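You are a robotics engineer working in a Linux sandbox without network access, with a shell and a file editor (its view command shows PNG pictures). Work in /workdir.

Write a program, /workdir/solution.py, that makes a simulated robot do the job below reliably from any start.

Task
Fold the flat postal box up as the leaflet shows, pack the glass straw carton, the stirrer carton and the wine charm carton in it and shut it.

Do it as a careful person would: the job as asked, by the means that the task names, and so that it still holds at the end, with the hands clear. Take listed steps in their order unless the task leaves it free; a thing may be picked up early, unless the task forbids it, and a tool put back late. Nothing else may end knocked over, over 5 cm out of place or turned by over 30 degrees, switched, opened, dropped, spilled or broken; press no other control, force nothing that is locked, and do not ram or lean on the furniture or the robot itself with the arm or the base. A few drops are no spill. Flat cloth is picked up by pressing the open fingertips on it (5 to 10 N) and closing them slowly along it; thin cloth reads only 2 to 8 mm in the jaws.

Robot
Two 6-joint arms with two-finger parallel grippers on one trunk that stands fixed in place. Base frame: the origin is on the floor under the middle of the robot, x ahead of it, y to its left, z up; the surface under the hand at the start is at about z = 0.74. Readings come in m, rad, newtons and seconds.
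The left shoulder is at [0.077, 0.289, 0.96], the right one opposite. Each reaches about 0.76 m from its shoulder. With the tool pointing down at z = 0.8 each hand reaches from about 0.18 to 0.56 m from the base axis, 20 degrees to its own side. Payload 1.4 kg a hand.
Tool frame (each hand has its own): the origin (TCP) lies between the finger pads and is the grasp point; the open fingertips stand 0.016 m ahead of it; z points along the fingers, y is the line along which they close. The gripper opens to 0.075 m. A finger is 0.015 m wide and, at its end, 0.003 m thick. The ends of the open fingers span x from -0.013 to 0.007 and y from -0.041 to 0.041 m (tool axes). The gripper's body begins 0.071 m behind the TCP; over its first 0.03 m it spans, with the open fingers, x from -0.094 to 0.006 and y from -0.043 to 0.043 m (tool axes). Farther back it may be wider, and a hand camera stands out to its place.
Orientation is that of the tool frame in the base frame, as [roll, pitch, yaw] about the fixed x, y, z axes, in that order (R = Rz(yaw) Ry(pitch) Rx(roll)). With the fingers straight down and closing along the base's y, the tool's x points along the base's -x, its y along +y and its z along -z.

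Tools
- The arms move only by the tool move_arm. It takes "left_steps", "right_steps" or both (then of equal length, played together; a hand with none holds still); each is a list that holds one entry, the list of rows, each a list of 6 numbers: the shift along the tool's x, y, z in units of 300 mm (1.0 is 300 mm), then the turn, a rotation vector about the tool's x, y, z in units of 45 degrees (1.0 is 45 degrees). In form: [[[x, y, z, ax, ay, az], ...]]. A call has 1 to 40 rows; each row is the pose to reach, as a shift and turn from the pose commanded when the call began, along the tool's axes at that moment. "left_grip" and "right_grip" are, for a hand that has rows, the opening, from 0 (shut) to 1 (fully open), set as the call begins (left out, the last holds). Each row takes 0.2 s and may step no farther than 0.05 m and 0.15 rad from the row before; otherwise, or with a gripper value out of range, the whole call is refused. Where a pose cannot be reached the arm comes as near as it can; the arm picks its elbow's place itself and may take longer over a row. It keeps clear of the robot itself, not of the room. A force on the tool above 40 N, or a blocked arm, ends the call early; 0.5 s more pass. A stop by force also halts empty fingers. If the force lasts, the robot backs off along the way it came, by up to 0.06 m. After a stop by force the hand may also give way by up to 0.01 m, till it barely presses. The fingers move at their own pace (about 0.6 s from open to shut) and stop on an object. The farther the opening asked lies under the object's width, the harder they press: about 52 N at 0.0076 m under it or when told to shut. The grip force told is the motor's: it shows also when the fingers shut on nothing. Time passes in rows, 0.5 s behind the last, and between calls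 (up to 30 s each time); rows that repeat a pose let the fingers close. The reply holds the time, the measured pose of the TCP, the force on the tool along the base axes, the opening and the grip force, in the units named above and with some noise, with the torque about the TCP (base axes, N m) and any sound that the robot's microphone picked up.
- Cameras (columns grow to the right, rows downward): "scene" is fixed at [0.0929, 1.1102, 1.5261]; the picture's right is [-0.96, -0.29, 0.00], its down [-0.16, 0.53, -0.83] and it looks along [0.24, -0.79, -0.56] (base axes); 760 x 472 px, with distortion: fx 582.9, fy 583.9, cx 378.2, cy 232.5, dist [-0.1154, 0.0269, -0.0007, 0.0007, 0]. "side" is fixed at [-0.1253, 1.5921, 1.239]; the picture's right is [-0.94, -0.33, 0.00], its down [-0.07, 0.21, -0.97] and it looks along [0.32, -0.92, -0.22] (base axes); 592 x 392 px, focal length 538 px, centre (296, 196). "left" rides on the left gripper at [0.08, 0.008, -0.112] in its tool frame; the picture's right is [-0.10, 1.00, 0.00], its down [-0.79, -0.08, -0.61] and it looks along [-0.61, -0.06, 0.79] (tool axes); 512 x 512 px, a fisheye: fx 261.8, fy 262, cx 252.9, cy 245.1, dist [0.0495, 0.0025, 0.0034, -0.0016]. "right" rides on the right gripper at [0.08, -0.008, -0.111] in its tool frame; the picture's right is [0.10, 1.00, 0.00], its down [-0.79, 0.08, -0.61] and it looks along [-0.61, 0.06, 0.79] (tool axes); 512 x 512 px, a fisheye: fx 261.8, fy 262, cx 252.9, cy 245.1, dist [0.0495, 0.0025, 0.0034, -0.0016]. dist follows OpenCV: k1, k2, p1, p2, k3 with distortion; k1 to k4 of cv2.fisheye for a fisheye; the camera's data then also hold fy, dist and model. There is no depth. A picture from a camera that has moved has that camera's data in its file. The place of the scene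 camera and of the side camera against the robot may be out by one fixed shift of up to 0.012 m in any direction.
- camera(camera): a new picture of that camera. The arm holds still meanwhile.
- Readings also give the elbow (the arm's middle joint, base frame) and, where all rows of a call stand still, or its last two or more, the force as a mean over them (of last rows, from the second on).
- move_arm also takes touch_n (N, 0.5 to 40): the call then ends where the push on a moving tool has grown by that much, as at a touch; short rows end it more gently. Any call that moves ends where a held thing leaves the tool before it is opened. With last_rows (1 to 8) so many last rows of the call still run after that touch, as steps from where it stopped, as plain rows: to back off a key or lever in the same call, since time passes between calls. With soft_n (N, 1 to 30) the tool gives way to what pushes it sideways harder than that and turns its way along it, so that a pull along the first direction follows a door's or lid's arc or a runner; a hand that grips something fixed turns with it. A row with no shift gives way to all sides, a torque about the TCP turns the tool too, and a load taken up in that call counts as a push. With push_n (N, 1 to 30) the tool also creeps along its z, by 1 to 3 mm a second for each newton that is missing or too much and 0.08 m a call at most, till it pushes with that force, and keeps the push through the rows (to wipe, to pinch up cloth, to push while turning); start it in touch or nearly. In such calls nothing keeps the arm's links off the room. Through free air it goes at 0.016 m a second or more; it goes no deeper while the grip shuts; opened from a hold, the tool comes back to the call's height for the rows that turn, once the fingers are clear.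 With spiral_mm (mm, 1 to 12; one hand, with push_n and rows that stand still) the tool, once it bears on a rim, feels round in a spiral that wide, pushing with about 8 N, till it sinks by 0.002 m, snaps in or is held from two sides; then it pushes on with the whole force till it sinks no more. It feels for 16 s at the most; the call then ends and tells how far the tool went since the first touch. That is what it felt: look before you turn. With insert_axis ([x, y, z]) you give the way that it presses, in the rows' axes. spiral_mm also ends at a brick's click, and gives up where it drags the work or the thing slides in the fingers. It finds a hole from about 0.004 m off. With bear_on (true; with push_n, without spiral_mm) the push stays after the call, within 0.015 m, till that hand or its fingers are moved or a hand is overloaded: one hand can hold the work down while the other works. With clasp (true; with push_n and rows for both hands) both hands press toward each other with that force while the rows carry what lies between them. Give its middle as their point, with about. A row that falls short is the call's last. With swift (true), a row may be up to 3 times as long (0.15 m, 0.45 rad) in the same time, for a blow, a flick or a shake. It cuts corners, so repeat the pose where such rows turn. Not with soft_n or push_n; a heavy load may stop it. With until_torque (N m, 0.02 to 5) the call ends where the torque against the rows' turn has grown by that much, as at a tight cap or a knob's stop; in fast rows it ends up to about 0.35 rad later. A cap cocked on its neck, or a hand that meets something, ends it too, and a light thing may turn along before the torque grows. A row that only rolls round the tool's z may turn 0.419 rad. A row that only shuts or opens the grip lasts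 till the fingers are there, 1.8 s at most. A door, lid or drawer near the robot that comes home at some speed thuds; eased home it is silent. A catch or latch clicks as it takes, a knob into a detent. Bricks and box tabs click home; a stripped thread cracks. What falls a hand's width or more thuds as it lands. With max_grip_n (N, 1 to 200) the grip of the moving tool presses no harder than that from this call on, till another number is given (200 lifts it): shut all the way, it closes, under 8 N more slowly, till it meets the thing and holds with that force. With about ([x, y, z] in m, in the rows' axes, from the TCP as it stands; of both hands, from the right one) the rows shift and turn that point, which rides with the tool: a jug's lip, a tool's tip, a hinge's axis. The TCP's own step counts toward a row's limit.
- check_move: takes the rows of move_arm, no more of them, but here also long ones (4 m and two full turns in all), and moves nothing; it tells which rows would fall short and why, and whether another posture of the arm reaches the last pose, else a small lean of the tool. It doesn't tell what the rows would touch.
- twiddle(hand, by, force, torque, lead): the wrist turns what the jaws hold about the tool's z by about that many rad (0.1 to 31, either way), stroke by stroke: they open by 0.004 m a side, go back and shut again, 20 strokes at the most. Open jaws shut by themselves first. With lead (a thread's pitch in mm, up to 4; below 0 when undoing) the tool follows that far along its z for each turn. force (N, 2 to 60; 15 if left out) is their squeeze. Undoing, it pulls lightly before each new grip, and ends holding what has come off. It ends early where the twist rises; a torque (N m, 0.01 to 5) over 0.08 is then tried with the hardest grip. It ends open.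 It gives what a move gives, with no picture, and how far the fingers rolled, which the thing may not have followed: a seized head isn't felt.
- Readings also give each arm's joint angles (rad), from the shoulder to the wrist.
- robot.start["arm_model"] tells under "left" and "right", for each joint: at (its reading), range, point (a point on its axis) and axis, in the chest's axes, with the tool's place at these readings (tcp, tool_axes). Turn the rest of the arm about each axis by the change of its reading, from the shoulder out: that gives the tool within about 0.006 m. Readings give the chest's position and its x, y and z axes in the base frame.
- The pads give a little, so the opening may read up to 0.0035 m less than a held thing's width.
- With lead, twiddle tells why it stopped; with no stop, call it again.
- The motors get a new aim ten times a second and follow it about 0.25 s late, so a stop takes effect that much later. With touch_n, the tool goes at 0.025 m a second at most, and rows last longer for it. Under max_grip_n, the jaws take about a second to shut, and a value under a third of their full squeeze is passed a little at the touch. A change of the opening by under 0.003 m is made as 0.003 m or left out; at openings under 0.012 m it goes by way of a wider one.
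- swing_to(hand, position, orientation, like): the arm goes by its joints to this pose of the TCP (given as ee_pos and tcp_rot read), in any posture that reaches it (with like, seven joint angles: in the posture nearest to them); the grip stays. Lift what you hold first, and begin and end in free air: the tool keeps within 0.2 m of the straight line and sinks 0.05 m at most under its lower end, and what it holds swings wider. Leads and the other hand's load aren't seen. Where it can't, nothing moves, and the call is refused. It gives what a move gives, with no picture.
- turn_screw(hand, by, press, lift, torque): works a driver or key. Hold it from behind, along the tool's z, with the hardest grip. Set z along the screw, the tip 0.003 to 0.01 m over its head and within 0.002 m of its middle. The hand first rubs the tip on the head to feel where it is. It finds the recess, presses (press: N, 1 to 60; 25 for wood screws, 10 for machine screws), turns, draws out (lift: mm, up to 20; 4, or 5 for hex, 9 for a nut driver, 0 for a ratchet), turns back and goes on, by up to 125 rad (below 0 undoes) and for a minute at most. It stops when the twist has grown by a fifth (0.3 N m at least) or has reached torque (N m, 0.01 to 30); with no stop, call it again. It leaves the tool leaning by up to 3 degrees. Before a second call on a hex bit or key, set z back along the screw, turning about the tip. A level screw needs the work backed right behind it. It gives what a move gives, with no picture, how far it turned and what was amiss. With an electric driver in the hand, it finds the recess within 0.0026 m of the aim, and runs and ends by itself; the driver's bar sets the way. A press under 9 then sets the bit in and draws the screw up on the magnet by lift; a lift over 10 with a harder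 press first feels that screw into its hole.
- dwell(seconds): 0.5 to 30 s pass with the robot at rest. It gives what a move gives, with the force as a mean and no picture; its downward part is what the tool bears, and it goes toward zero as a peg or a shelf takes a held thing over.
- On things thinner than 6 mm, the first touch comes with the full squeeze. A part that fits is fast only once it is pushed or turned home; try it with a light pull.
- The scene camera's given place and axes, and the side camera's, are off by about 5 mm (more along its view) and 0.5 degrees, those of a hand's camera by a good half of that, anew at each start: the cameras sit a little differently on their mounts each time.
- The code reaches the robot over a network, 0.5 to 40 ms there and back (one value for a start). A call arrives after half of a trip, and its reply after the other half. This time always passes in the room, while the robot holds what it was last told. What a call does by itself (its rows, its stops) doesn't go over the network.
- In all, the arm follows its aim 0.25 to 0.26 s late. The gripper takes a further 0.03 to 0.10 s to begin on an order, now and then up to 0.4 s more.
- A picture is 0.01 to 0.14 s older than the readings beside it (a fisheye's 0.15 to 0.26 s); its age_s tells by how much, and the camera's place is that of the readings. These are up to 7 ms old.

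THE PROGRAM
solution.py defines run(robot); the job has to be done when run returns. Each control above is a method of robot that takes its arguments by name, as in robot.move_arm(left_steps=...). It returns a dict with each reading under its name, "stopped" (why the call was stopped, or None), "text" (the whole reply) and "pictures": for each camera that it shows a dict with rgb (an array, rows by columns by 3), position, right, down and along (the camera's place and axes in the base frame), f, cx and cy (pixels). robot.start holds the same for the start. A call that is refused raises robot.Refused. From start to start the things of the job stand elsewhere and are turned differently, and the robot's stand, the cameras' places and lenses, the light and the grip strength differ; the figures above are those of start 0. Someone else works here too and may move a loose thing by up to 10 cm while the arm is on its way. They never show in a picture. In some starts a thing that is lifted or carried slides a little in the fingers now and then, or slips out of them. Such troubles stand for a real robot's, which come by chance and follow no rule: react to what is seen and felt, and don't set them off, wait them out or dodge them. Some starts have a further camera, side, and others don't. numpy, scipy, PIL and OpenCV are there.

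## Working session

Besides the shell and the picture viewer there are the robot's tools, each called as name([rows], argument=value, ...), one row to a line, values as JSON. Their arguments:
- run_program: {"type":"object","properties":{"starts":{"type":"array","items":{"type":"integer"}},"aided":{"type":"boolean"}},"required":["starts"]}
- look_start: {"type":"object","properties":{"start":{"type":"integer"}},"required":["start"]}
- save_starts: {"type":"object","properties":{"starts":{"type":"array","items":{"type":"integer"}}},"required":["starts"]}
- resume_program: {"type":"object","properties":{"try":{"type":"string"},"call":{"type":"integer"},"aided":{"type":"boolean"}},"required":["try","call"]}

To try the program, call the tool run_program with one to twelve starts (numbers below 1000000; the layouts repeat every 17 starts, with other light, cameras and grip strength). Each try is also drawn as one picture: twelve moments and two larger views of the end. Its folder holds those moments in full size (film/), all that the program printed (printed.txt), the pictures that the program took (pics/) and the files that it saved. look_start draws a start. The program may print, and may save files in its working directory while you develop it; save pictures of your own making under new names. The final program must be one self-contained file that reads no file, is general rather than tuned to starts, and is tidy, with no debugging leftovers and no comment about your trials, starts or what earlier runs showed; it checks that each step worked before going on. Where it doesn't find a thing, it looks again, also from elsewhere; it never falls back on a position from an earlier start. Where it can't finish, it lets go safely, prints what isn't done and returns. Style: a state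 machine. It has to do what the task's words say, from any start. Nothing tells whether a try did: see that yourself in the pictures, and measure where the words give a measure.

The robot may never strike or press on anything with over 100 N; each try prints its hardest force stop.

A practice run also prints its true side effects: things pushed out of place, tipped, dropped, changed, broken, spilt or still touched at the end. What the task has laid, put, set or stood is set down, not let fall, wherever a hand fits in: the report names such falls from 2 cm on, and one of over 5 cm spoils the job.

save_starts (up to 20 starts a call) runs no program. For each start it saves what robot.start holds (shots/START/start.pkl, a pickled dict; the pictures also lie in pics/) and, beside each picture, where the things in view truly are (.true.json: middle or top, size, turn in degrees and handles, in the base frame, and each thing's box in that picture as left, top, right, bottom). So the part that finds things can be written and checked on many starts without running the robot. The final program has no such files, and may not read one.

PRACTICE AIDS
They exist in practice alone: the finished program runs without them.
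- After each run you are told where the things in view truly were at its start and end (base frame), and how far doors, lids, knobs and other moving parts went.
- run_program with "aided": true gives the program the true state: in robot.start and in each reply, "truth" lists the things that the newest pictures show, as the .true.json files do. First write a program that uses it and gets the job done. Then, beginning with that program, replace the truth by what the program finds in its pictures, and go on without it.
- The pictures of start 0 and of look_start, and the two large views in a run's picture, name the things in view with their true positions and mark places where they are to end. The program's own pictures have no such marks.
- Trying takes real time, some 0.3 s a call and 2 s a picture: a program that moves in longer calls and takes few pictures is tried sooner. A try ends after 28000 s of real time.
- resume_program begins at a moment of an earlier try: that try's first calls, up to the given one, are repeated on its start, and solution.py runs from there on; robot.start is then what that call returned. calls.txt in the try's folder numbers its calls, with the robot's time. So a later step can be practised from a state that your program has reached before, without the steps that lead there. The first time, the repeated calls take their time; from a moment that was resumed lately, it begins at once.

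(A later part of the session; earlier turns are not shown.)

```bash
cd /workdir/src; cat a_geometry.py b_arm.py c_box.py
```

```text
"""Fold a flat postal box, pack three cartons in it and shut it.

The parts, in their order: geometry, the arms, the model of the box, sight, motion,
the planner, the steps that it chooses among, and the state machine that does the job.
Lengths are in metres and forces in newtons; joints are in radians, other angles in degrees.
"""
import re
from collections import Counter, defaultdict, namedtuple
from contextlib import suppress
from copy import copy
from functools import cached_property, lru_cache, partial
from itertools import product

import cv2
import numpy as np
from scipy import ndimage
from scipy.spatial.distance import cdist
from scipy.spatial.transform import Rotation
from scipy.stats import siegelslopes

# ======================================================================== geometry

X, Y, UP = np.eye(3)
NOTHING = np.zeros(3)
TABLE = 0.74


class Trouble(Exception):
    """A step cannot go on as it was planned."""


class Hopeless(Trouble):
    """A step has been tried as often as makes sense."""


def norm(vectors):
    return np.sqrt(np.square(vectors).sum(-1))


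def dot(a, b):
    return (a * b).sum(-1)


def unit(vectors):
    return vectors / norm(vectors)[..., None]


def cross(a, b):
    a, b = np.asarray(a), np.asarray(b)
    return a[..., [1, 2, 0]] * b[..., [2, 0, 1]] - a[..., [2, 0, 1]] * b[..., [1, 2, 0]]


def rotation(vector):
    return cv2.Rodrigues(np.array(vector, float))[0]


def rotation_vector(axes):
    return cv2.Rodrigues(np.array(axes))[0].ravel()


def about(axis, degrees):
    return rotation(axis * np.radians(degrees))


def spin(axis, radians):
    """Rotations about the coordinate axis with that number, for an array of angles."""
    i, j = (axis + 1) % 3, (axis + 2) % 3
    axes = np.zeros(np.shape(radians) + (3, 3))
    axes[..., axis, axis] = 1
    axes[..., i, i] = axes[..., j, j] = np.cos(radians)
    axes[..., j, i] = np.sin(radians)
    axes[..., i, j] = -axes[..., j, i]
    return axes


def pose(point, axes=np.eye(3)):
    matrix = np.zeros(np.shape(point)[:-1] + (4, 4))
    matrix[..., :3, :3], matrix[..., :3, 3], matrix[..., 3, 3] = axes, point, 1
    return matrix


def nudge(change):
    """The pose that is given as a shift and a rotation vector."""
    return pose(change[:3], rotation(change[3:]))


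def inverse(matrix):
    return np.linalg.inv(matrix)


def apply(matrix, points):
    """Carry one point or a list of points by a pose, or by each of an array of poses."""
    points = np.asarray(points, float)
    origin = matrix[..., :3, 3] if points.ndim == 1 else matrix[..., None, :3, 3]
    return points @ matrix[..., :3, :3].swapaxes(-1, -2) + origin


def frame(z, x):
    z = unit(z)
    x = unit(x - z * (x @ z))
    return np.column_stack([x, cross(z, x), z])


def on_table(place):
    """The pose of what lies on the table at (x, y, heading)."""
    place = np.asarray(place, float)
    return pose(place * [1, 1, 0] + UP * TABLE, spin(2, np.radians(place[..., 2])))


def azimuth(direction):
    return np.degrees(np.arctan2(direction[1], direction[0]))


def wrap(degrees):
    return (degrees + 180) % 360 - 180


def place_of(matrix):
    return np.array([matrix[0, 3], matrix[1, 3], azimuth(matrix[:3, 0])])


def effort(start, goals):
    """How far the outer parts of the box have to go between places."""
    return np.hypot(norm((goals - start)[..., :2]), np.radians(wrap((goals - start)[..., 2])) * 0.2)


# ======================================================================== the arms

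SIDE = {'left': 1, 'right': -1}
OTHER = {'left': 'right', 'right': 'left'}
SHOULDER = {hand: np.array([0.06, 0.3 * side, 0.96]) for hand, side in SIDE.items()}
LIMITS = np.array([[-2.58, -1.535, 0.035, -1.535, 0.035, -2.059],
                   [3.01, 2.059, 3.054, 1.535, 3.106, 2.059]])
UPPER_ARM, FOREARM, WRIST = 0.264, np.array([0.245, 0, 0.06]), 0.074
FLANGE, TOOL = about(Y, 90), np.array([0.044, 0, 0.1663])
TIP = np.array([0, 0, 0.015])
WIDE = 0.075
DOWN = frame(-UP, -X)

STIFFNESS = np.array([80, 80, 80, 11, 10.5, 10])            # N m per rad that the command is ahead
DRAG = np.array([4.5, 12.5, 9, 8, 8.5, 6]) * 1e-3           # rad by which friction keeps a joint behind
FLEX = np.array([1.5, 0.7, 0.7, 4.3, 2.8, 3]) * 1e-3        # rad per N m that the readings do not show
PLAY = np.array([3.3, 0.6, 0, 0.2, 1.1, 0.4]) * 1e-3        # rad of backlash
MASSES = np.array([1.3, 0.9, 0.45, 0.35, 0.65])

# An arm's faults: the zeros of its joints, then shift and turn of its shoulder and of its camera's mount.
USUAL_FAULTS = np.r_[np.zeros(8), -0.002, -0.002, -0.015, np.zeros(7)]
FAULT_SPREAD = np.r_[8, 14, 10, 33, 26, 30, 9, 3, 3, 4, 5, 2, 3, 2, 3, 5, 5, 5] * 1e-3

Links = namedtuple('Links', 'shoulder elbow wrist centre wrist_axes tool')


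def limit_margin(joints):
    return np.minimum(joints - LIMITS[0], LIMITS[1] - joints).min(-1)


def solve_arm(hand, tool):
    """The joints for tool poses, and how far these are from a limit (below 0: out of reach)."""
    side, axes = SIDE[hand], tool[..., :3, :3]
    centre = tool[..., :3, 3] - axes @ TOOL - SHOULDER[hand]
    swing = np.arctan2(centre[..., 1], centre[..., 0])
    local = spin(2, -swing) @ axes @ FLANGE.T
    pitch = (np.arctan2(-local[..., 2, 0], local[..., 0, 0]) + np.pi / 2) % (2 * np.pi) - np.pi / 2
    yaw = np.arcsin(np.clip(local[..., 1, 0], -1, 1))
    roll = np.arctan2(-local[..., 1, 2], local[..., 1, 1])
    out = norm(centre[..., :2]) - 0.02 - WRIST * np.cos(pitch)
    up = centre[..., 2] + WRIST * np.sin(pitch)
    span, forearm = np.hypot(out, up), norm(FOREARM)
    bend = np.arccos(np.clip((span ** 2 - UPPER_ARM ** 2 - forearm ** 2) / (2 * UPPER_ARM * forearm), -1, 1))
    lift = np.arctan2(out, up) - np.arctan2(forearm * np.sin(bend), UPPER_ARM + forearm * np.cos(bend))
    elbow = bend + np.arctan2(FOREARM[2], FOREARM[0])
    joints = np.stack([-side * swing, lift, elbow, pitch - lift - elbow + np.pi / 2,
                       np.pi / 2 + side * yaw, -side * roll], -1)
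    return joints, np.minimum(limit_margin(joints), (UPPER_ARM + forearm - 0.009 - span) * 10)


def links_at(hand, joints):
    side = SIDE[hand]
    swing, lift, elbow, pitch, yaw, roll = np.moveaxis(joints, -1, 0)
    base = spin(2, -side * swing)
    forearm = base @ spin(1, lift + elbow - np.pi / 2)
    wrist_axes = forearm @ spin(1, pitch)
    axes = wrist_axes @ spin(2, side * (yaw - np.pi / 2)) @ spin(0, -side * roll) @ FLANGE
    shoulder = SHOULDER[hand] + base[..., 0] * 0.02
    elbow = shoulder + (base @ spin(1, lift))[..., 2] * UPPER_ARM
    wrist = elbow + forearm @ FOREARM
    centre = wrist + wrist_axes[..., 0] * WRIST
    return Links(shoulder, elbow, wrist, centre, wrist_axes, pose(centre + axes @ TOOL, axes))


def joint_lines(hand, links):
    """The axes of the six joints, and a point on each."""
    side, level = SIDE[hand], links.wrist_axes[..., 1]
    axes = -side * UP, level, level, level, side * links.wrist_axes[..., 2], -side * links.tool[..., :3, 2]
    points = SHOULDER[hand], links.shoulder, links.elbow, links.wrist, links.centre, links.centre
    return np.stack(np.broadcast_arrays(*axes), -2), np.stack(np.broadcast_arrays(*points), -2)


def jacobian(hand, joints):
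    """One row for each joint: the shift and the turn that it gives the tool."""
    links = links_at(hand, joints)
    axes, points = joint_lines(hand, links)
    return np.concatenate([cross(axes, links.tool[..., None, :3, 3] - points), axes], -1)


def weight_torques(hand, joints):
    links = links_at(hand, joints)
    axes, points = joint_lines(hand, links)
    middles = np.vstack([(points[1:4] + points[2:5]) / 2, links.centre + links.tool[:3, 2] * 0.02,
                         apply(links.tool, [-0.038, 0, -0.09])])
    levers = np.array([MASSES[j:] @ (middles[j:] - points[j + 1]) for j in range(5)])
    return np.r_[0, (cross(levers, -9.81 * UP) * axes[1:]).sum(1)]


def shoulder_fault(hand, faults):
    turn = rotation(faults[9:12])
    return pose(SHOULDER[hand] + faults[6:9] - turn @ SHOULDER[hand], turn)


def true_tool(hand, faults, joints):
    return shoulder_fault(hand, faults) @ links_at(hand, joints + faults[:6]).tool


def _gripper_balls():
    """Rows of x, y, z, radius, and the side to which the ball goes as the jaws open."""
    balls = []
    for z, thickness, belly, count in ((0.013, 0.003, -0.005, 2), (0, 0.005, -0.016, 2), (-0.018, 0.009, -0.031, 3),
                                       (-0.038, 0.016, -0.048, 4), (-0.056, 0.024, -0.05, 3)):
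        radius = thickness / 2
        balls += [(x, side * radius, z, radius, side)
                  for x in np.linspace(belly + radius, 0.007 - radius, count) for side in (1, -1)]
    balls += [(x, y, -0.085, 0.019, 0) for x in (-0.078, -0.044, -0.01) for y in (-0.028, 0, 0.028)]
    balls += [(-0.044, 0, -0.12, 0.033, 0), (-0.044, 0, -0.16, 0.036, 0), (0.01, 0, -0.122, 0.012, 0),
              (0.04, 0, -0.122, 0.012, 0), (0.085, 0, -0.118, 0.024, 0)]
    return np.array(balls)


# For keeping clear, an arm is a set of balls: first the fingers, then the rest of the gripper, then the links.
GRIPPER = _gripper_balls()
FINGERS = np.count_nonzero(GRIPPER[:, 4])
RADII = np.r_[GRIPPER[:, 3], 0.035, 0.036, 0.04, [0.036] * 5, [0.045] * 4]
BULK = np.r_[0:FINGERS:3, FINGERS:len(RADII)]


def gripper_balls(tool, opening):
    return apply(tool, GRIPPER[:, :3] + np.multiply.outer(opening / 2, GRIPPER[:, 4:] * Y))


def arm_balls(hand, joints, opening):
    shoulder, elbow, wrist, centre, wrist_axes, tool = links_at(hand, joints)
    knee = elbow + 0.03 * unit(elbow - (shoulder + wrist) / 2)
    balls = [centre + wrist_axes[..., 2] * 0.05, (wrist + centre) / 2 + wrist_axes[..., 2] * 0.03, wrist]
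    balls += [wrist + (knee - wrist) * share for share in np.linspace(0.15, 0.95, 5)]
    balls += [elbow + (shoulder - elbow) * share for share in np.linspace(0, 0.6, 4)]
    return np.concatenate([gripper_balls(tool, opening), np.stack(balls, -2)], -2)


def apart(arms, others):
    """The gap between each arm of `arms` (..., balls, 3) and the nearest of all the `others`."""
    balls, others = arms[..., BULK, :], others[..., BULK, :].reshape(-1, 3)
    gaps = cdist(balls.reshape(-1, 3), others) - np.resize(RADII[BULK], len(others))
    return (gaps.min(1).reshape(balls.shape[:-1]) - RADII[BULK]).min(-1)


class Way:
    """The tool's point `at` stands at `point`, with the tool's `axes`, and pushes with `force` and `torque`."""

    def __init__(self, point, axes, force=NOTHING, at=TIP, torque=NOTHING):
        self.point, self.axes, self.force, self.at, self.torque = np.array(point, float), axes, force, at, torque

    @property
    def tool(self):
        return pose(self.point - self.axes @ self.at, self.axes)

    @property
    def wrench(self):
        return np.concatenate([self.force, cross(self.axes @ self.at, self.force) + self.torque])

    def within(self, matrix):
        axes = matrix[:3, :3]
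        return Way(apply(matrix, self.point), axes @ self.axes, axes @ self.force, self.at, axes @ self.torque)

    def shifted(self, shift=NOTHING):
        """This way, shifted and without its push."""
        return Way(self.point + shift, self.axes, at=self.at)

    def pushing(self, force):
        return Way(self.point, self.axes, force, self.at)

    def adjusted(self, shift, force=NOTHING):
        return Way(self.point + shift, self.axes, self.force + force, self.at, self.torque)

    def withdrawn(self, distance):
        return self.shifted(-self.axes[:, 2] * distance)

    def toward(self, goal, share):
        point = apply(self.tool, goal.at)
        torque = self.torque + cross(self.point - point, self.force)
        axes = rotation(rotation_vector(goal.axes @ self.axes.T) * share) @ self.axes
        return Way(point + (goal.point - point) * share, axes, self.force + (goal.force - self.force) * share,
                   goal.at, torque + (goal.torque - torque) * share)

    def steps_to(self, goal, step, turn):
        """Ways up to the goal, of which none is far from the last or pushes much harder."""
        ramp = 1 if norm(self.force) < 1.5 and norm(goal.force) < 4.5 else 2.5
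        count = max(1, norm(goal.point - apply(self.tool, goal.at)) / step, norm(goal.force - self.force) / ramp,
                    norm(goal.tool[:3, 3] - self.tool[:3, 3]) / 0.03,
                    norm(rotation_vector(goal.axes @ self.axes.T)) / turn)
        count = int(np.ceil(count - 1e-6))
        return [self.toward(goal, (k + 1) / count) for k in range(count)]


def way_of(tool):
    return Way(apply(tool, TIP), tool[:3, :3])


class Arm:
    """Where an arm truly is, and what has to be commanded to bring it somewhere."""

    def __init__(self, hand, reply):
        self.hand, self.faults = hand, USUAL_FAULTS.copy()
        self.sense, self.grip = np.zeros(6), WIDE
        self.read(reply)
        self.forget_aim()

    def read(self, reply):
        axes = Rotation.from_euler('xyz', reply[self.hand + '_tcp_rot']).as_matrix()
        self.reading = pose(reply[self.hand + '_ee_pos'], axes)
        self.joints = solve_arm(self.hand, self.reading)[0]
        self.opening = reply[self.hand + '_opening']

    def forget_aim(self):
        """Take the readings for the command, as the robot does after a stop."""
        self.command, self.aimed, self.torques, self.adrift = self.reading, self.joints, np.zeros(6), True
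        self.way = way_of(self.tool)

    @property
    def bent_joints(self):
        return self.joints + FLEX * (weight_torques(self.hand, self.joints) - self.torques) - PLAY * self.sense

    @property
    def tool(self):
        return true_tool(self.hand, self.faults, self.bent_joints)

    @property
    def point(self):
        """Where the point of the tool that is being steered has got to."""
        return apply(self.tool, self.way.at)

    @property
    def balls(self):
        """The arm as it stands and as it is commanded: the robot keeps the other arm clear of both."""
        return arm_balls(self.hand, solve_arm(self.hand, np.array([self.way.tool, self.command]))[0], self.opening)

    @property
    def true_balls(self):
        balls = arm_balls(self.hand, self.bent_joints + self.faults[:6], self.opening)
        return apply(shoulder_fault(self.hand, self.faults), balls)

    def camera_correction(self, faults):
        """What carries the hand camera's pose, as it is given, to the true one."""
        return true_tool(self.hand, faults, self.bent_joints) @ nudge(faults[12:]) @ inverse(self.reading)

    def aim(self, way, sense=None):
        """The pose to command for a way; it makes up for the arm's faults, friction and give."""
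        joints = solve_arm(self.hand, inverse(shoulder_fault(self.hand, self.faults)) @ way.tool)[0] - self.faults[:6]
        self.torques = jacobian(self.hand, joints) @ way.wrench
        joints = joints - FLEX * (weight_torques(self.hand, joints) - self.torques)
        self.sense = np.clip(self.sense + ((joints - self.aimed) / 0.002 if sense is None else sense), -1, 1)
        self.aimed, self.way = joints, way
        return links_at(self.hand, joints + (DRAG + PLAY) * self.sense + self.torques / STIFFNESS).tool


# ======================================================================== the box
# The box's frame lies under the middle of its floor: x points to the lid, y to the left side, z up.
# A panel is given as it lies in the flat blank; its angle counts from there, toward the inside.
# The floor's own angle tips the whole box over its front crease.

CARD = 0.003
Panel = namedtuple('Panel', 'parent crease axis outline')
Hinge = namedtuple('Hinge', 'point outward normal axis')


def _panels():
    def mirrored(points):
        return [(x, -y) for x, y in points][::-1]

    def whole(half):
        return half + mirrored(half)

    side = [(-0.0732, 0.1015), (0.0732, 0.1015), (0.0732, 0.1548), (-0.0732, 0.1548)]
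    back_ear = [(0.0732, 0.1035), (0.132, 0.1035), (0.132, 0.1425), (0.112, 0.1535), (0.0732, 0.1535)]
    front_ear = [(-x, y) for x, y in back_ear][::-1]
    wing = [(0.134, 0.097), (0.266, 0.097), (0.249, 0.142), (0.187, 0.142), (0.171, 0.135), (0.156, 0.125),
            (0.143, 0.112)]
    inner = [(-0.1363, 0.0985), (-0.188, 0.0975), (-0.188, 0.074), (-0.191, 0.072), (-0.191, 0.042), (-0.188, 0.04)]
    table = {
        'floor': (None, (-0.0766, 0), -Y, whole([(0.0766, 0.1015), (-0.0766, 0.1015)])),
        'side_l': ('floor', (0, 0.1015), X, side),
        'side_r': ('floor', (0, -0.1015), -X, mirrored(side)),
        'ear_lf': ('side_l', (-0.0732, 0), Y, front_ear),
        'ear_rf': ('side_r', (-0.0732, 0), Y, mirrored(front_ear)),
        'ear_lb': ('side_l', (0.0732, 0), -Y, back_ear),
        'ear_rb': ('side_r', (0.0732, 0), -Y, mirrored(back_ear)),
        'front': ('floor', (-0.0766, 0), Y, whole([(-0.0766, 0.1025), (-0.1296, 0.1025)])),
        'top': ('front', (-0.1296, 0), Y, whole([(-0.1296, 0.0985), (-0.1363, 0.0985)])),
        'inner': ('top', (-0.1363, 0), Y, whole(inner)),
        'back': ('floor', (0.0766, 0), -Y, whole([(0.1297, 0.1015), (0.0766, 0.1015)])),
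        'lid': ('back', (0.1297, 0), -Y, whole([(0.273, 0.097), (0.1297, 0.097)])),
        'wing_l': ('lid', (0, 0.097), X, wing),
        'wing_r': ('lid', (0, -0.097), -X, mirrored(wing)),
        'flap': ('lid', (0.273, 0), -Y, whole([(0.318, 0.079), (0.273, 0.091)])),
    }
    return {name: Panel(parent, np.array([*crease, CARD / 2]), axis, np.array(outline))
            for name, (parent, crease, axis, outline) in table.items()}


PANELS = _panels()
NUMBER = {name: number for number, name in enumerate(PANELS)}
HINGES = list(PANELS)[1:]
SIDES, WINGS = ('side_l', 'side_r'), ('wing_l', 'wing_r')
EARS = ('ear_lf', 'ear_rf', 'ear_lb', 'ear_rb')
FRONT_WALL = ('front', 'top', 'inner')
PANEL_LOW = np.array([[*panel.outline.min(0), 0] for panel in PANELS.values()])
PANEL_HIGH = np.array([[*panel.outline.max(0), CARD] for panel in PANELS.values()])


def panel_poses(angles):
    """For each panel, the pose that carries it from the flat blank to its place in the box's frame."""
    return _panel_poses(tuple(angles.get(name, 0) for name in PANELS))


@lru_cache(4000)
def _panel_poses(angles):
    poses = []
    for panel, angle in zip(PANELS.values(), angles):
        turn, parent = about(panel.axis, angle), poses[NUMBER[panel.parent]] if panel.parent else np.eye(4)
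        poses.append(parent @ pose(panel.crease - turn @ panel.crease, turn))
    return np.array(poses)


def panel_pose(name, angles):
    return panel_poses(angles)[NUMBER[name]]


def hinge(name, angles):
    """A point of a panel's crease, the way from there to its free edge, its inner normal and its axis."""
    matrix, panel = panel_pose(name, angles), PANELS[name]
    axis, normal = matrix[:3, :3] @ panel.axis, matrix[:3, 2]
    return Hinge(apply(matrix, panel.crease), cross(normal, axis), normal, axis)


def with_children(name):
    return [name] + [member for child in HINGES if PANELS[child].parent == name for member in with_children(child)]


def panel_gaps(points, poses):
    """How far points (..., n, 3) are from each of the panels at poses (..., panels, 4, 4): (..., panels, n)."""
    local = (points[..., None, :, :] - poses[..., None, :3, 3]) @ poses[..., :3, :3]
    beyond = np.maximum(PANEL_LOW[:, None] - local, local - PANEL_HIGH[:, None])
    return norm(np.maximum(beyond, 0)) + np.minimum(beyond.max(-1), 0)


def outline_points(angles):
    """Points round all the panels, in the box's frame."""
    points = []
    for panel, matrix in zip(PANELS.values(), panel_poses(angles)):
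        for a, b in zip(panel.outline, np.roll(panel.outline, -1, 0)):
            line = np.linspace(a, b, int(norm(b - a) / 0.04) + 1, endpoint=False)
            points.append(apply(matrix, np.c_[line, np.zeros(len(line))]))
    points = np.vstack(points)
    return points[np.unique(np.round(points / 0.012), axis=0, return_index=True)[1]]
```

```bash
cd /workdir/src; cat d_room.py d4_scene.py e2_eyes.py
```

```text
# ======================================================================== what stands round the box

CELL, CORNER = 0.01, np.array([-0.1, -0.8, TABLE])
CELLS = CORNER + (np.moveaxis(np.indices((110, 170, 32)), 0, -1) + 0.5) * CELL
COLUMNS, LEVELS = CELLS[:, :, 0], CELLS[0, 0, :, 2] - TABLE
BODY = (CELLS[..., 0] < 0.165) & (np.abs(CELLS[..., 1]) < 0.515) & (np.abs(CELLS[..., 2] - 0.862) < 0.048)


class Room:
    """How far each place over the table is from the robot's body and from the things on the table."""

    def __init__(self, heights, edge):
        """`heights` tells how high each column is filled; the table's near edge is x = edge[0] * y + edge[1]."""
        self.heights, self.edge = heights, edge
        self.distances = (ndimage.distance_transform_edt((LEVELS > heights[..., None]) & ~BODY) - 0.5) * CELL

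    @classmethod
    def carved(cls, views):
        """The room that is left when all is cut away through which some view shows the table or the flat blank."""
        levels, heights = np.r_[0, LEVELS[2::2]], np.full(COLUMNS.shape[:2], np.inf)
        points = np.float32(COLUMNS[:, :, None] * [1, 1, 0] + np.multiply.outer(TABLE + levels, UP))
        for view in views:
            free = view.shows(view.table, view.project(points))
            heights = np.minimum(heights, np.where(free, levels, np.inf).min(-1))
        bare, (x, y, _) = heights == 0, np.moveaxis(COLUMNS, -1, 0)
        rows = np.flatnonzero(bare.any(0) & (np.abs(y[0] - 0.1) < 0.5))
        if len(rows) < 20:
            raise Trouble('too little of the table is to be seen')
        edge = siegelslopes(x[bare.argmax(0)[rows], 0] - CELL, y[0, rows])[:2]
        heights = np.where(np.isinf(heights), np.where(x > 0.55, 1, 0.05), heights) * (x > np.polyval(edge, y))
        return cls(ndimage.grey_opening(heights, 4), edge)

    def with_tray(self, middle):
        """The pictures do not show how low the tray is, but the cartons that lie on it do."""
        on_tray = norm(COLUMNS[..., :2] - middle[:2]) < 0.17
        return Room(np.where(on_tray, np.minimum(self.heights, 0.027), self.heights), self.edge)

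    def with_cartons(self, cartons):
        heights = self.heights
        for carton in cartons:
            under = (np.abs(apply(inverse(carton.pose), COLUMNS)) < carton.size / 2 + 0.005)[..., :2].all(-1)
            heights = np.maximum(heights, under * (carton.size[2] + 0.007))
        return Room(heights, self.edge)

    def gaps(self, points):
        index = np.clip(((points - CORNER) / CELL).astype(int), 0, np.array(self.distances.shape) - 1)
        return self.distances[index[..., 0], index[..., 1], index[..., 2]]

    def behind_edge(self, points):
        return points[..., 0] - np.polyval(self.edge, points[..., 1])


# ======================================================================== the cartons

LYING_SPREAD = np.array([0.02, 0.02, 0.002, 0.002, 0.002, 0.3])
HELD_SPREAD = np.array([0.012, 0.001, 0.005, 0.01, 0.1, 0.01])
Sighting = namedtuple('Sighting', 'merit pose size')
Load = namedtuple('Load', 'carton grip balls')


def silhouette(size, eye):
    """Points on the outline of a block that stands on the origin, as it is seen from `eye`."""
    facing = np.array([-1, 1])[:, None] * (eye - size * UP / 2) > size / 2
    points = []
    for axis, a, b in product(range(3), (0, 1), (0, 1)):
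        first, second = (axis + 1) % 3, (axis + 2) % 3
        if facing[a, first] != facing[b, second]:
            shares = np.linspace(-0.42, 0.42, int(size[axis] / 0.01) + 3)
            points += [np.roll([share, a - 0.5, b - 0.5], axis) for share in shares]
    return (np.array(points) + UP / 2) * size


class Carton:
    """A carton is known by its hue. Its frame lies under its middle, with x along it."""

    def __init__(self, name, size, hues, slot):
        self.name, self.size, self.hues, self.slot = name, np.array(size), hues, slot
        self.pose, self.packed = None, False

    def patches(self, view):
        hue, strength = view.colours(0.5)
        mask = view.open & (view.shade > 2.9) & (strength > 0.2) & ((hue - self.hues[0]) % 360 < np.ptp(self.hues))
        return [ndimage.binary_fill_holes(patch) for patch in patches(shrunk(grown(shrunk(mask, 1), 4), 3), 60)[:3]]

    @staticmethod
    def fitted(view, patch, size, guess, spread, panels):
        """The pose near the guess at which a block's outline runs round the patch. The box's panels may hide it."""
        inside, outside = (cv2.distanceTransform(np.uint8(mask), cv2.DIST_L2, 5) for mask in (patch, ~patch))
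        distances, free, step = blur(outside - inside, 1), shrunk(view.open, 2), np.zeros(6)
        for window in (20, 10, 6, 4, 3, 2, 2):
            poses = np.array([guess @ nudge((step + change) * spread) for change in 0.04 * np.eye(7, 6, -1)])
            points = apply(poses, silhouette(size, apply(inverse(poses[0]), view.eye)))
            pixels, rays = view.project(points), points[:1] - view.eye
            seen = view.shows(free, pixels[0]) & (cast(view.eye, unit(rays), panels[None])[0] > norm(rays) - 0.008)[0]
            misses = sample(distances, pixels)
            slopes, weights = (misses[1:] - misses[0]) / 0.04, seen / (1 + (misses[0] / window) ** 2) ** 2
            step -= np.linalg.solve((slopes * weights) @ slopes.T + np.eye(6), (slopes * weights) @ misses[0] + step)
        hits = seen & (np.abs(misses[0]) < 2.5)
        return Sighting(hits.mean() - 0.5 * (seen & ~hits).mean(), guess @ nudge(step * spread), size)

    def sightings(self, view, panels):
        """How the carton might lie to show as it does: on its broad face, or on its narrow one."""
        length, (height, width) = self.size[0], sorted(self.size[1:])
        for patch, size in product(self.patches(view), np.array([[length, width, height], [length, height, width]])):
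            spots = view.on_level(np.argwhere(patch)[:, ::-1], TABLE + 0.003 + 0.7 * size[2])
            middle, (first, second), turn = cv2.minAreaRect(np.float32(spots[:, :2] * 1000))
            guess = pose(np.r_[middle, 3] / 1000 + UP * TABLE, about(UP, turn + 90 * (first < second)))
            guesses = [guess] if max(first, second) > 400 * length else []
            if self.pose is not None and norm(self.pose[:2, 3] - guess[:2, 3]) < 0.04:
                guesses.append(on_table(place_of(self.pose)) @ pose(UP * 0.003))
            for guess in guesses:
                sighting = self.fitted(view, patch, size, guess, LYING_SPREAD, panels)
                yield sighting._replace(merit=sighting.merit - 0.15 * (size[2] > height) - norm(view.eye - guess[:3, 3]) / 5)


# ======================================================================== all that is known

class Scene:
    """The arms, the box, the cartons and the room round them, as far as they have been seen."""

    def __init__(self, start):
        self.arms = {hand: Arm(hand, start) for hand in SIDE}
        self.tracker, self.carried = Tracker(self.arms), None
        self.cartons = [Carton('glass straw carton', (0.125, 0.04, 0.019), (155, 210), (0.007, 0)),
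                        Carton('stirrer carton', (0.115, 0.034, 0.018), (-90, -36), (0.003, -0.05)),
                        Carton('wine charm carton', (0.075, 0.045, 0.02), (-32, 25), (0.003, 0.054))]
        self.furniture = self.room = Room(np.where(COLUMNS[..., 0] > 0.6, 1, 0.05), (0, 0.2))

    @property
    def box(self):
        return on_table(self.tracker.belief.state[PLACE])

    @property
    def angles(self):
        return angles_in(self.tracker.belief.state)

    @property
    def panels(self):
        return poses_in(self.tracker.belief.state)

    def find(self, carton, views, least_merit=0.35):
        """Place a carton where the best of the views shows it; returns whether any does."""
        sightings = [sighting for view in views for sighting in carton.sightings(view, self.panels)]
        merit, found, size = max(sightings, key=lambda sighting: sighting.merit, default=(0, None, None))
        if merit < least_merit:
            return False
        place = place_of(found)
        if carton.pose is not None and carton.pose[:3, 0] @ found[:3, 0] < 0:
            place[2] += 180
        carton.pose, carton.size = on_table(place) @ pose(UP * 0.004), size
        corners = apply(inverse(self.box) @ carton.pose, np.array(list(product((-1, 1), (-1, 1), [0]))) * size / 2)
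        carton.packed = (np.abs(corners[:, :2]) < [0.076, 0.103]).all() and self.angles['front'] > 80
        self.note_cartons()
        return True

    def furnish(self, views):
        self.furniture = Room.carved([view for view in views if view.arm])
        middles = [carton.pose[:3, 3] for carton in self.cartons if carton.pose is not None]
        if middles:
            self.furniture = self.furniture.with_tray(np.mean(middles, 0))
        self.note_cartons()

    def note_cartons(self):
        carried = self.carried and self.carried.carton
        self.room = self.furniture.with_cartons(
            [carton for carton in self.cartons if carton.pose is not None and not carton.packed and carton is not carried])

    def pick_up(self, carton, grip):
        balls = np.array(list(product((-0.4, 0, 0.4), (-0.3, 0.3), [0.5]))) * carton.size
        self.carried = Load(carton, grip, apply(inverse(grip.tool), balls))
        self.note_cartons()

    def see_grip(self, view):
        """Correct the grip for how far the carried carton has slid in the jaws."""
        carton, grip, _ = self.carried
        guess = view.arm.tool @ inverse(grip.tool)
        sightings = [carton.fitted(view, patch, carton.size, guess, HELD_SPREAD, self.panels) for patch in carton.patches(view)]
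        best = max(sightings, key=lambda sighting: sighting.merit, default=None)
        if best and best.merit > 0.3:
            self.pick_up(carton, grip.within(inverse(best.pose) @ guess))


# ======================================================================== looking

CAMERAS = ('scene', 'left', 'right')
Viewpoints = namedtuple('Viewpoints', 'ways joints eyes')


class Eyes:
    """Takes the hand cameras to where they see what is in question, and hands their views to the scene."""

    def __init__(self, hands, scene):
        self.hands, self.scene, self.tracker = hands, scene, scene.tracker

    def views(self, *cameras):
        self.hands.wait(0.5)
        return [View(camera, self.hands.picture(camera), self.scene.arms) for camera in cameras]

    def overviews(self):
        """Views of the whole table by all cameras, from ever other places."""
        for aside, turn in ((0, 0), (0.1, 30), (-0.08, -30)):
            for hand, side in SIDE.items():
                self.hands.travel(hand, Way(PARK[hand].point + Y * aside * side, about(UP, turn * side) @ PARK[hand].axes))
            yield self.views(*CAMERAS)

    def viewpoints(self, hand, targets):
        """Ways in which the hand points at one of the targets from free air."""
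        leans = [lean(*angles) for angles in product(range(0, 360, 30), (8, 24, 40), range(0, 360, 45))]
        ways = [Way(target - axes[:, 2] * distance, axes) for target, axes, distance in product(targets, leans, (0.1, 0.17))]
        tools = np.array([way.tool for way in ways])
        joints, margins = solve_arm(hand, tools)
        numbers = np.flatnonzero(margins > 0.15)
        balls = arm_balls(hand, joints[numbers], WIDE)
        gaps = np.minimum(panel_gaps(balls, self.scene.panels).min(1), self.scene.room.gaps(balls))
        gaps = np.minimum((gaps - RADII).min(1), apart(balls, self.hands[OTHER[hand]].balls) - 0.02)
        numbers = numbers[gaps > 0.03]
        return Viewpoints([ways[number] for number in numbers], joints[numbers], apply(tools[numbers], LENS))

    def middle(self, name):
        return apply(self.scene.panels[NUMBER[name]], [*PANELS[name].outline.mean(0), 0])

    # ---- the first look round

    def survey(self):
        """Find the blank, learn the arms' faults from views all round it, and map what else is on the table."""
        views = self.find_box()
        self.scene.furnish(views)
        for hand in SIDE:
            views += self.tour(hand)
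        if not self.tracker.calibrate(views):
            raise Trouble('the views of the blank do not agree')
        for carton in self.scene.cartons:
            self.scene.find(carton, views)
        self.scene.furnish(views)

    def tour(self, hand):
        """Views of the blank in five postures that differ as much as they can."""
        ways, joints, _ = self.viewpoints(hand, [self.middle(name) for name in ('front', 'floor', 'lid')])
        chosen, views = [], []
        for _ in range(min(len(ways), 5)):
            postures = np.vstack([self.hands[hand].joints, joints[chosen]])
            chosen.append(cdist(joints, postures, w=[2, 2, 2, 1, 1, 0.4]).min(1).argmax())
        for number in sorted(chosen, key=lambda number: joints[number, -1]):
            self.hands.travel(hand, ways[number], WIDE)
            views += self.views(hand)
        self.hands.park(hand)
        return views

    # ---- the box

    def find_box(self):
        for views in self.overviews():
            if self.tracker.search(views):
                return views
        raise Trouble('the box is not to be seen')

    def look(self, hand):
        """Look at the box from where the hand stands, and search for it if it is not where it was."""
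        views = self.views(hand)
        if not (self.tracker.follow(views[0]) or self.tracker.search(views + self.views('scene', OTHER[hand]))):
            self.tracker.lost = True
            raise Trouble('the box is not where it was')
        return views[0]

    def confirm(self, hand):
        """Look from where the hand stands, to be sure that the box is still where the plan has it."""
        before = place_of(self.scene.box)
        view = self.look(hand)
        if effort(before, place_of(self.scene.box)) > 0.02:
            raise Trouble('the box has been moved')
        return view

    def telling(self, name, eyes, arm):
        """How well each of the eyes would see a panel turn, past the other panels and an arm: from 0 to 1."""
        panels, chosen = self.scene.panels, np.isin(PIECES.panel, [NUMBER[part] for part in with_children(name)])
        chosen = np.flatnonzero(chosen)[::1 + chosen.sum() // 40]
        own, (crease, _, _, axis) = panels[PIECES.panel[chosen]], hinge(name, self.scene.angles)
        points, ends = (apply(own, (PIECES.middle + PIECES.half * k)[chosen, None])[:, 0] for k in (0, 1))
        motions = cross(self.scene.box[:3, :3] @ axis, points - apply(self.scene.box, crease))
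        distances, rays = norm(points - eyes[:, None]), unit(points - eyes[:, None])
        levers = dot(unit(cross(rays, ends - points)), motions) / distances
        seen = cast(eyes[:, None, None], rays, panels[None])[0] > distances - 0.004
        balls = arm.balls[0, BULK] - eyes[:, None]
        nearest = np.clip(rays @ balls.swapaxes(1, 2), 0, distances[..., None])
        seen &= (dot(balls, balls)[:, None] - nearest ** 2 > (RADII[BULK] + 0.012) ** 2).all(-1)
        return np.sqrt(np.minimum((np.minimum(levers ** 2 / 0.04, 1) * seen).sum(1) / 14, 1))

    def approach(self, names):
        """Bring a hand to where it sees these panels well, without a long way and from a new side; returns it."""
        options, target = [], np.mean([self.middle(name) for name in names], 0)
        for hand in SIDE:
            ways, joints, eyes = self.viewpoints(hand, [target])
            if ways:
                scores = 4 * np.mean([self.telling(name, eyes, self.hands[OTHER[hand]]) for name in names], 0)
                scores += 10 * cdist(eyes, [NOTHING] + [view.eye for view in self.tracker.views]).min(1).clip(0, 0.15)
                scores -= 0.3 * norm(joints - self.hands[hand].joints)
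                options.append((scores.max(), hand, ways[scores.argmax()]))
        if not options:
            raise Trouble('no hand gets a view of the box')
        _, hand, way = max(options, key=lambda option: option[0])
        self.hands.travel(hand, way, WIDE)
        return hand

    def inspect(self):
        """See where the box lies, and how the panels stand that are in doubt."""
        for count in range(5):
            view = self.look(self.approach(list(self.tracker.doubts) or ['floor']))
            if count:
                self.tracker.resolve(0.9 if count < 3 else 0)
            if not self.tracker.doubts:
                return view

    # ---- the cartons

    def find_carton(self, carton):
        if not any(self.scene.find(carton, views) for views in self.overviews()):
            raise Trouble(f'the {carton.name} is not to be seen')

    def confirm_carton(self, hand, carton):
        """Look from over a carton, to be sure that it still lies where the plan has it."""
        before, size = carton.pose, carton.size
        if not self.scene.find(carton, self.views(hand)):
            carton.pose = None
            raise Trouble(f'the {carton.name} is not where it was')
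        if effort(place_of(before), place_of(carton.pose)) > 0.04 or size[1] != carton.size[1]:
            raise Trouble(f'the {carton.name} has been moved')

    def inspect_cartons(self, cartons):
        """See where these cartons lie, which should be in the box."""
        self.tracker.expect({})
        for _ in range(3):
            view = self.look(self.approach(['floor']))
            cartons = [carton for carton in cartons if not self.scene.find(carton, [view])]
            if not cartons:
                break
        for carton in cartons:
            carton.pose, carton.packed = None, False
```

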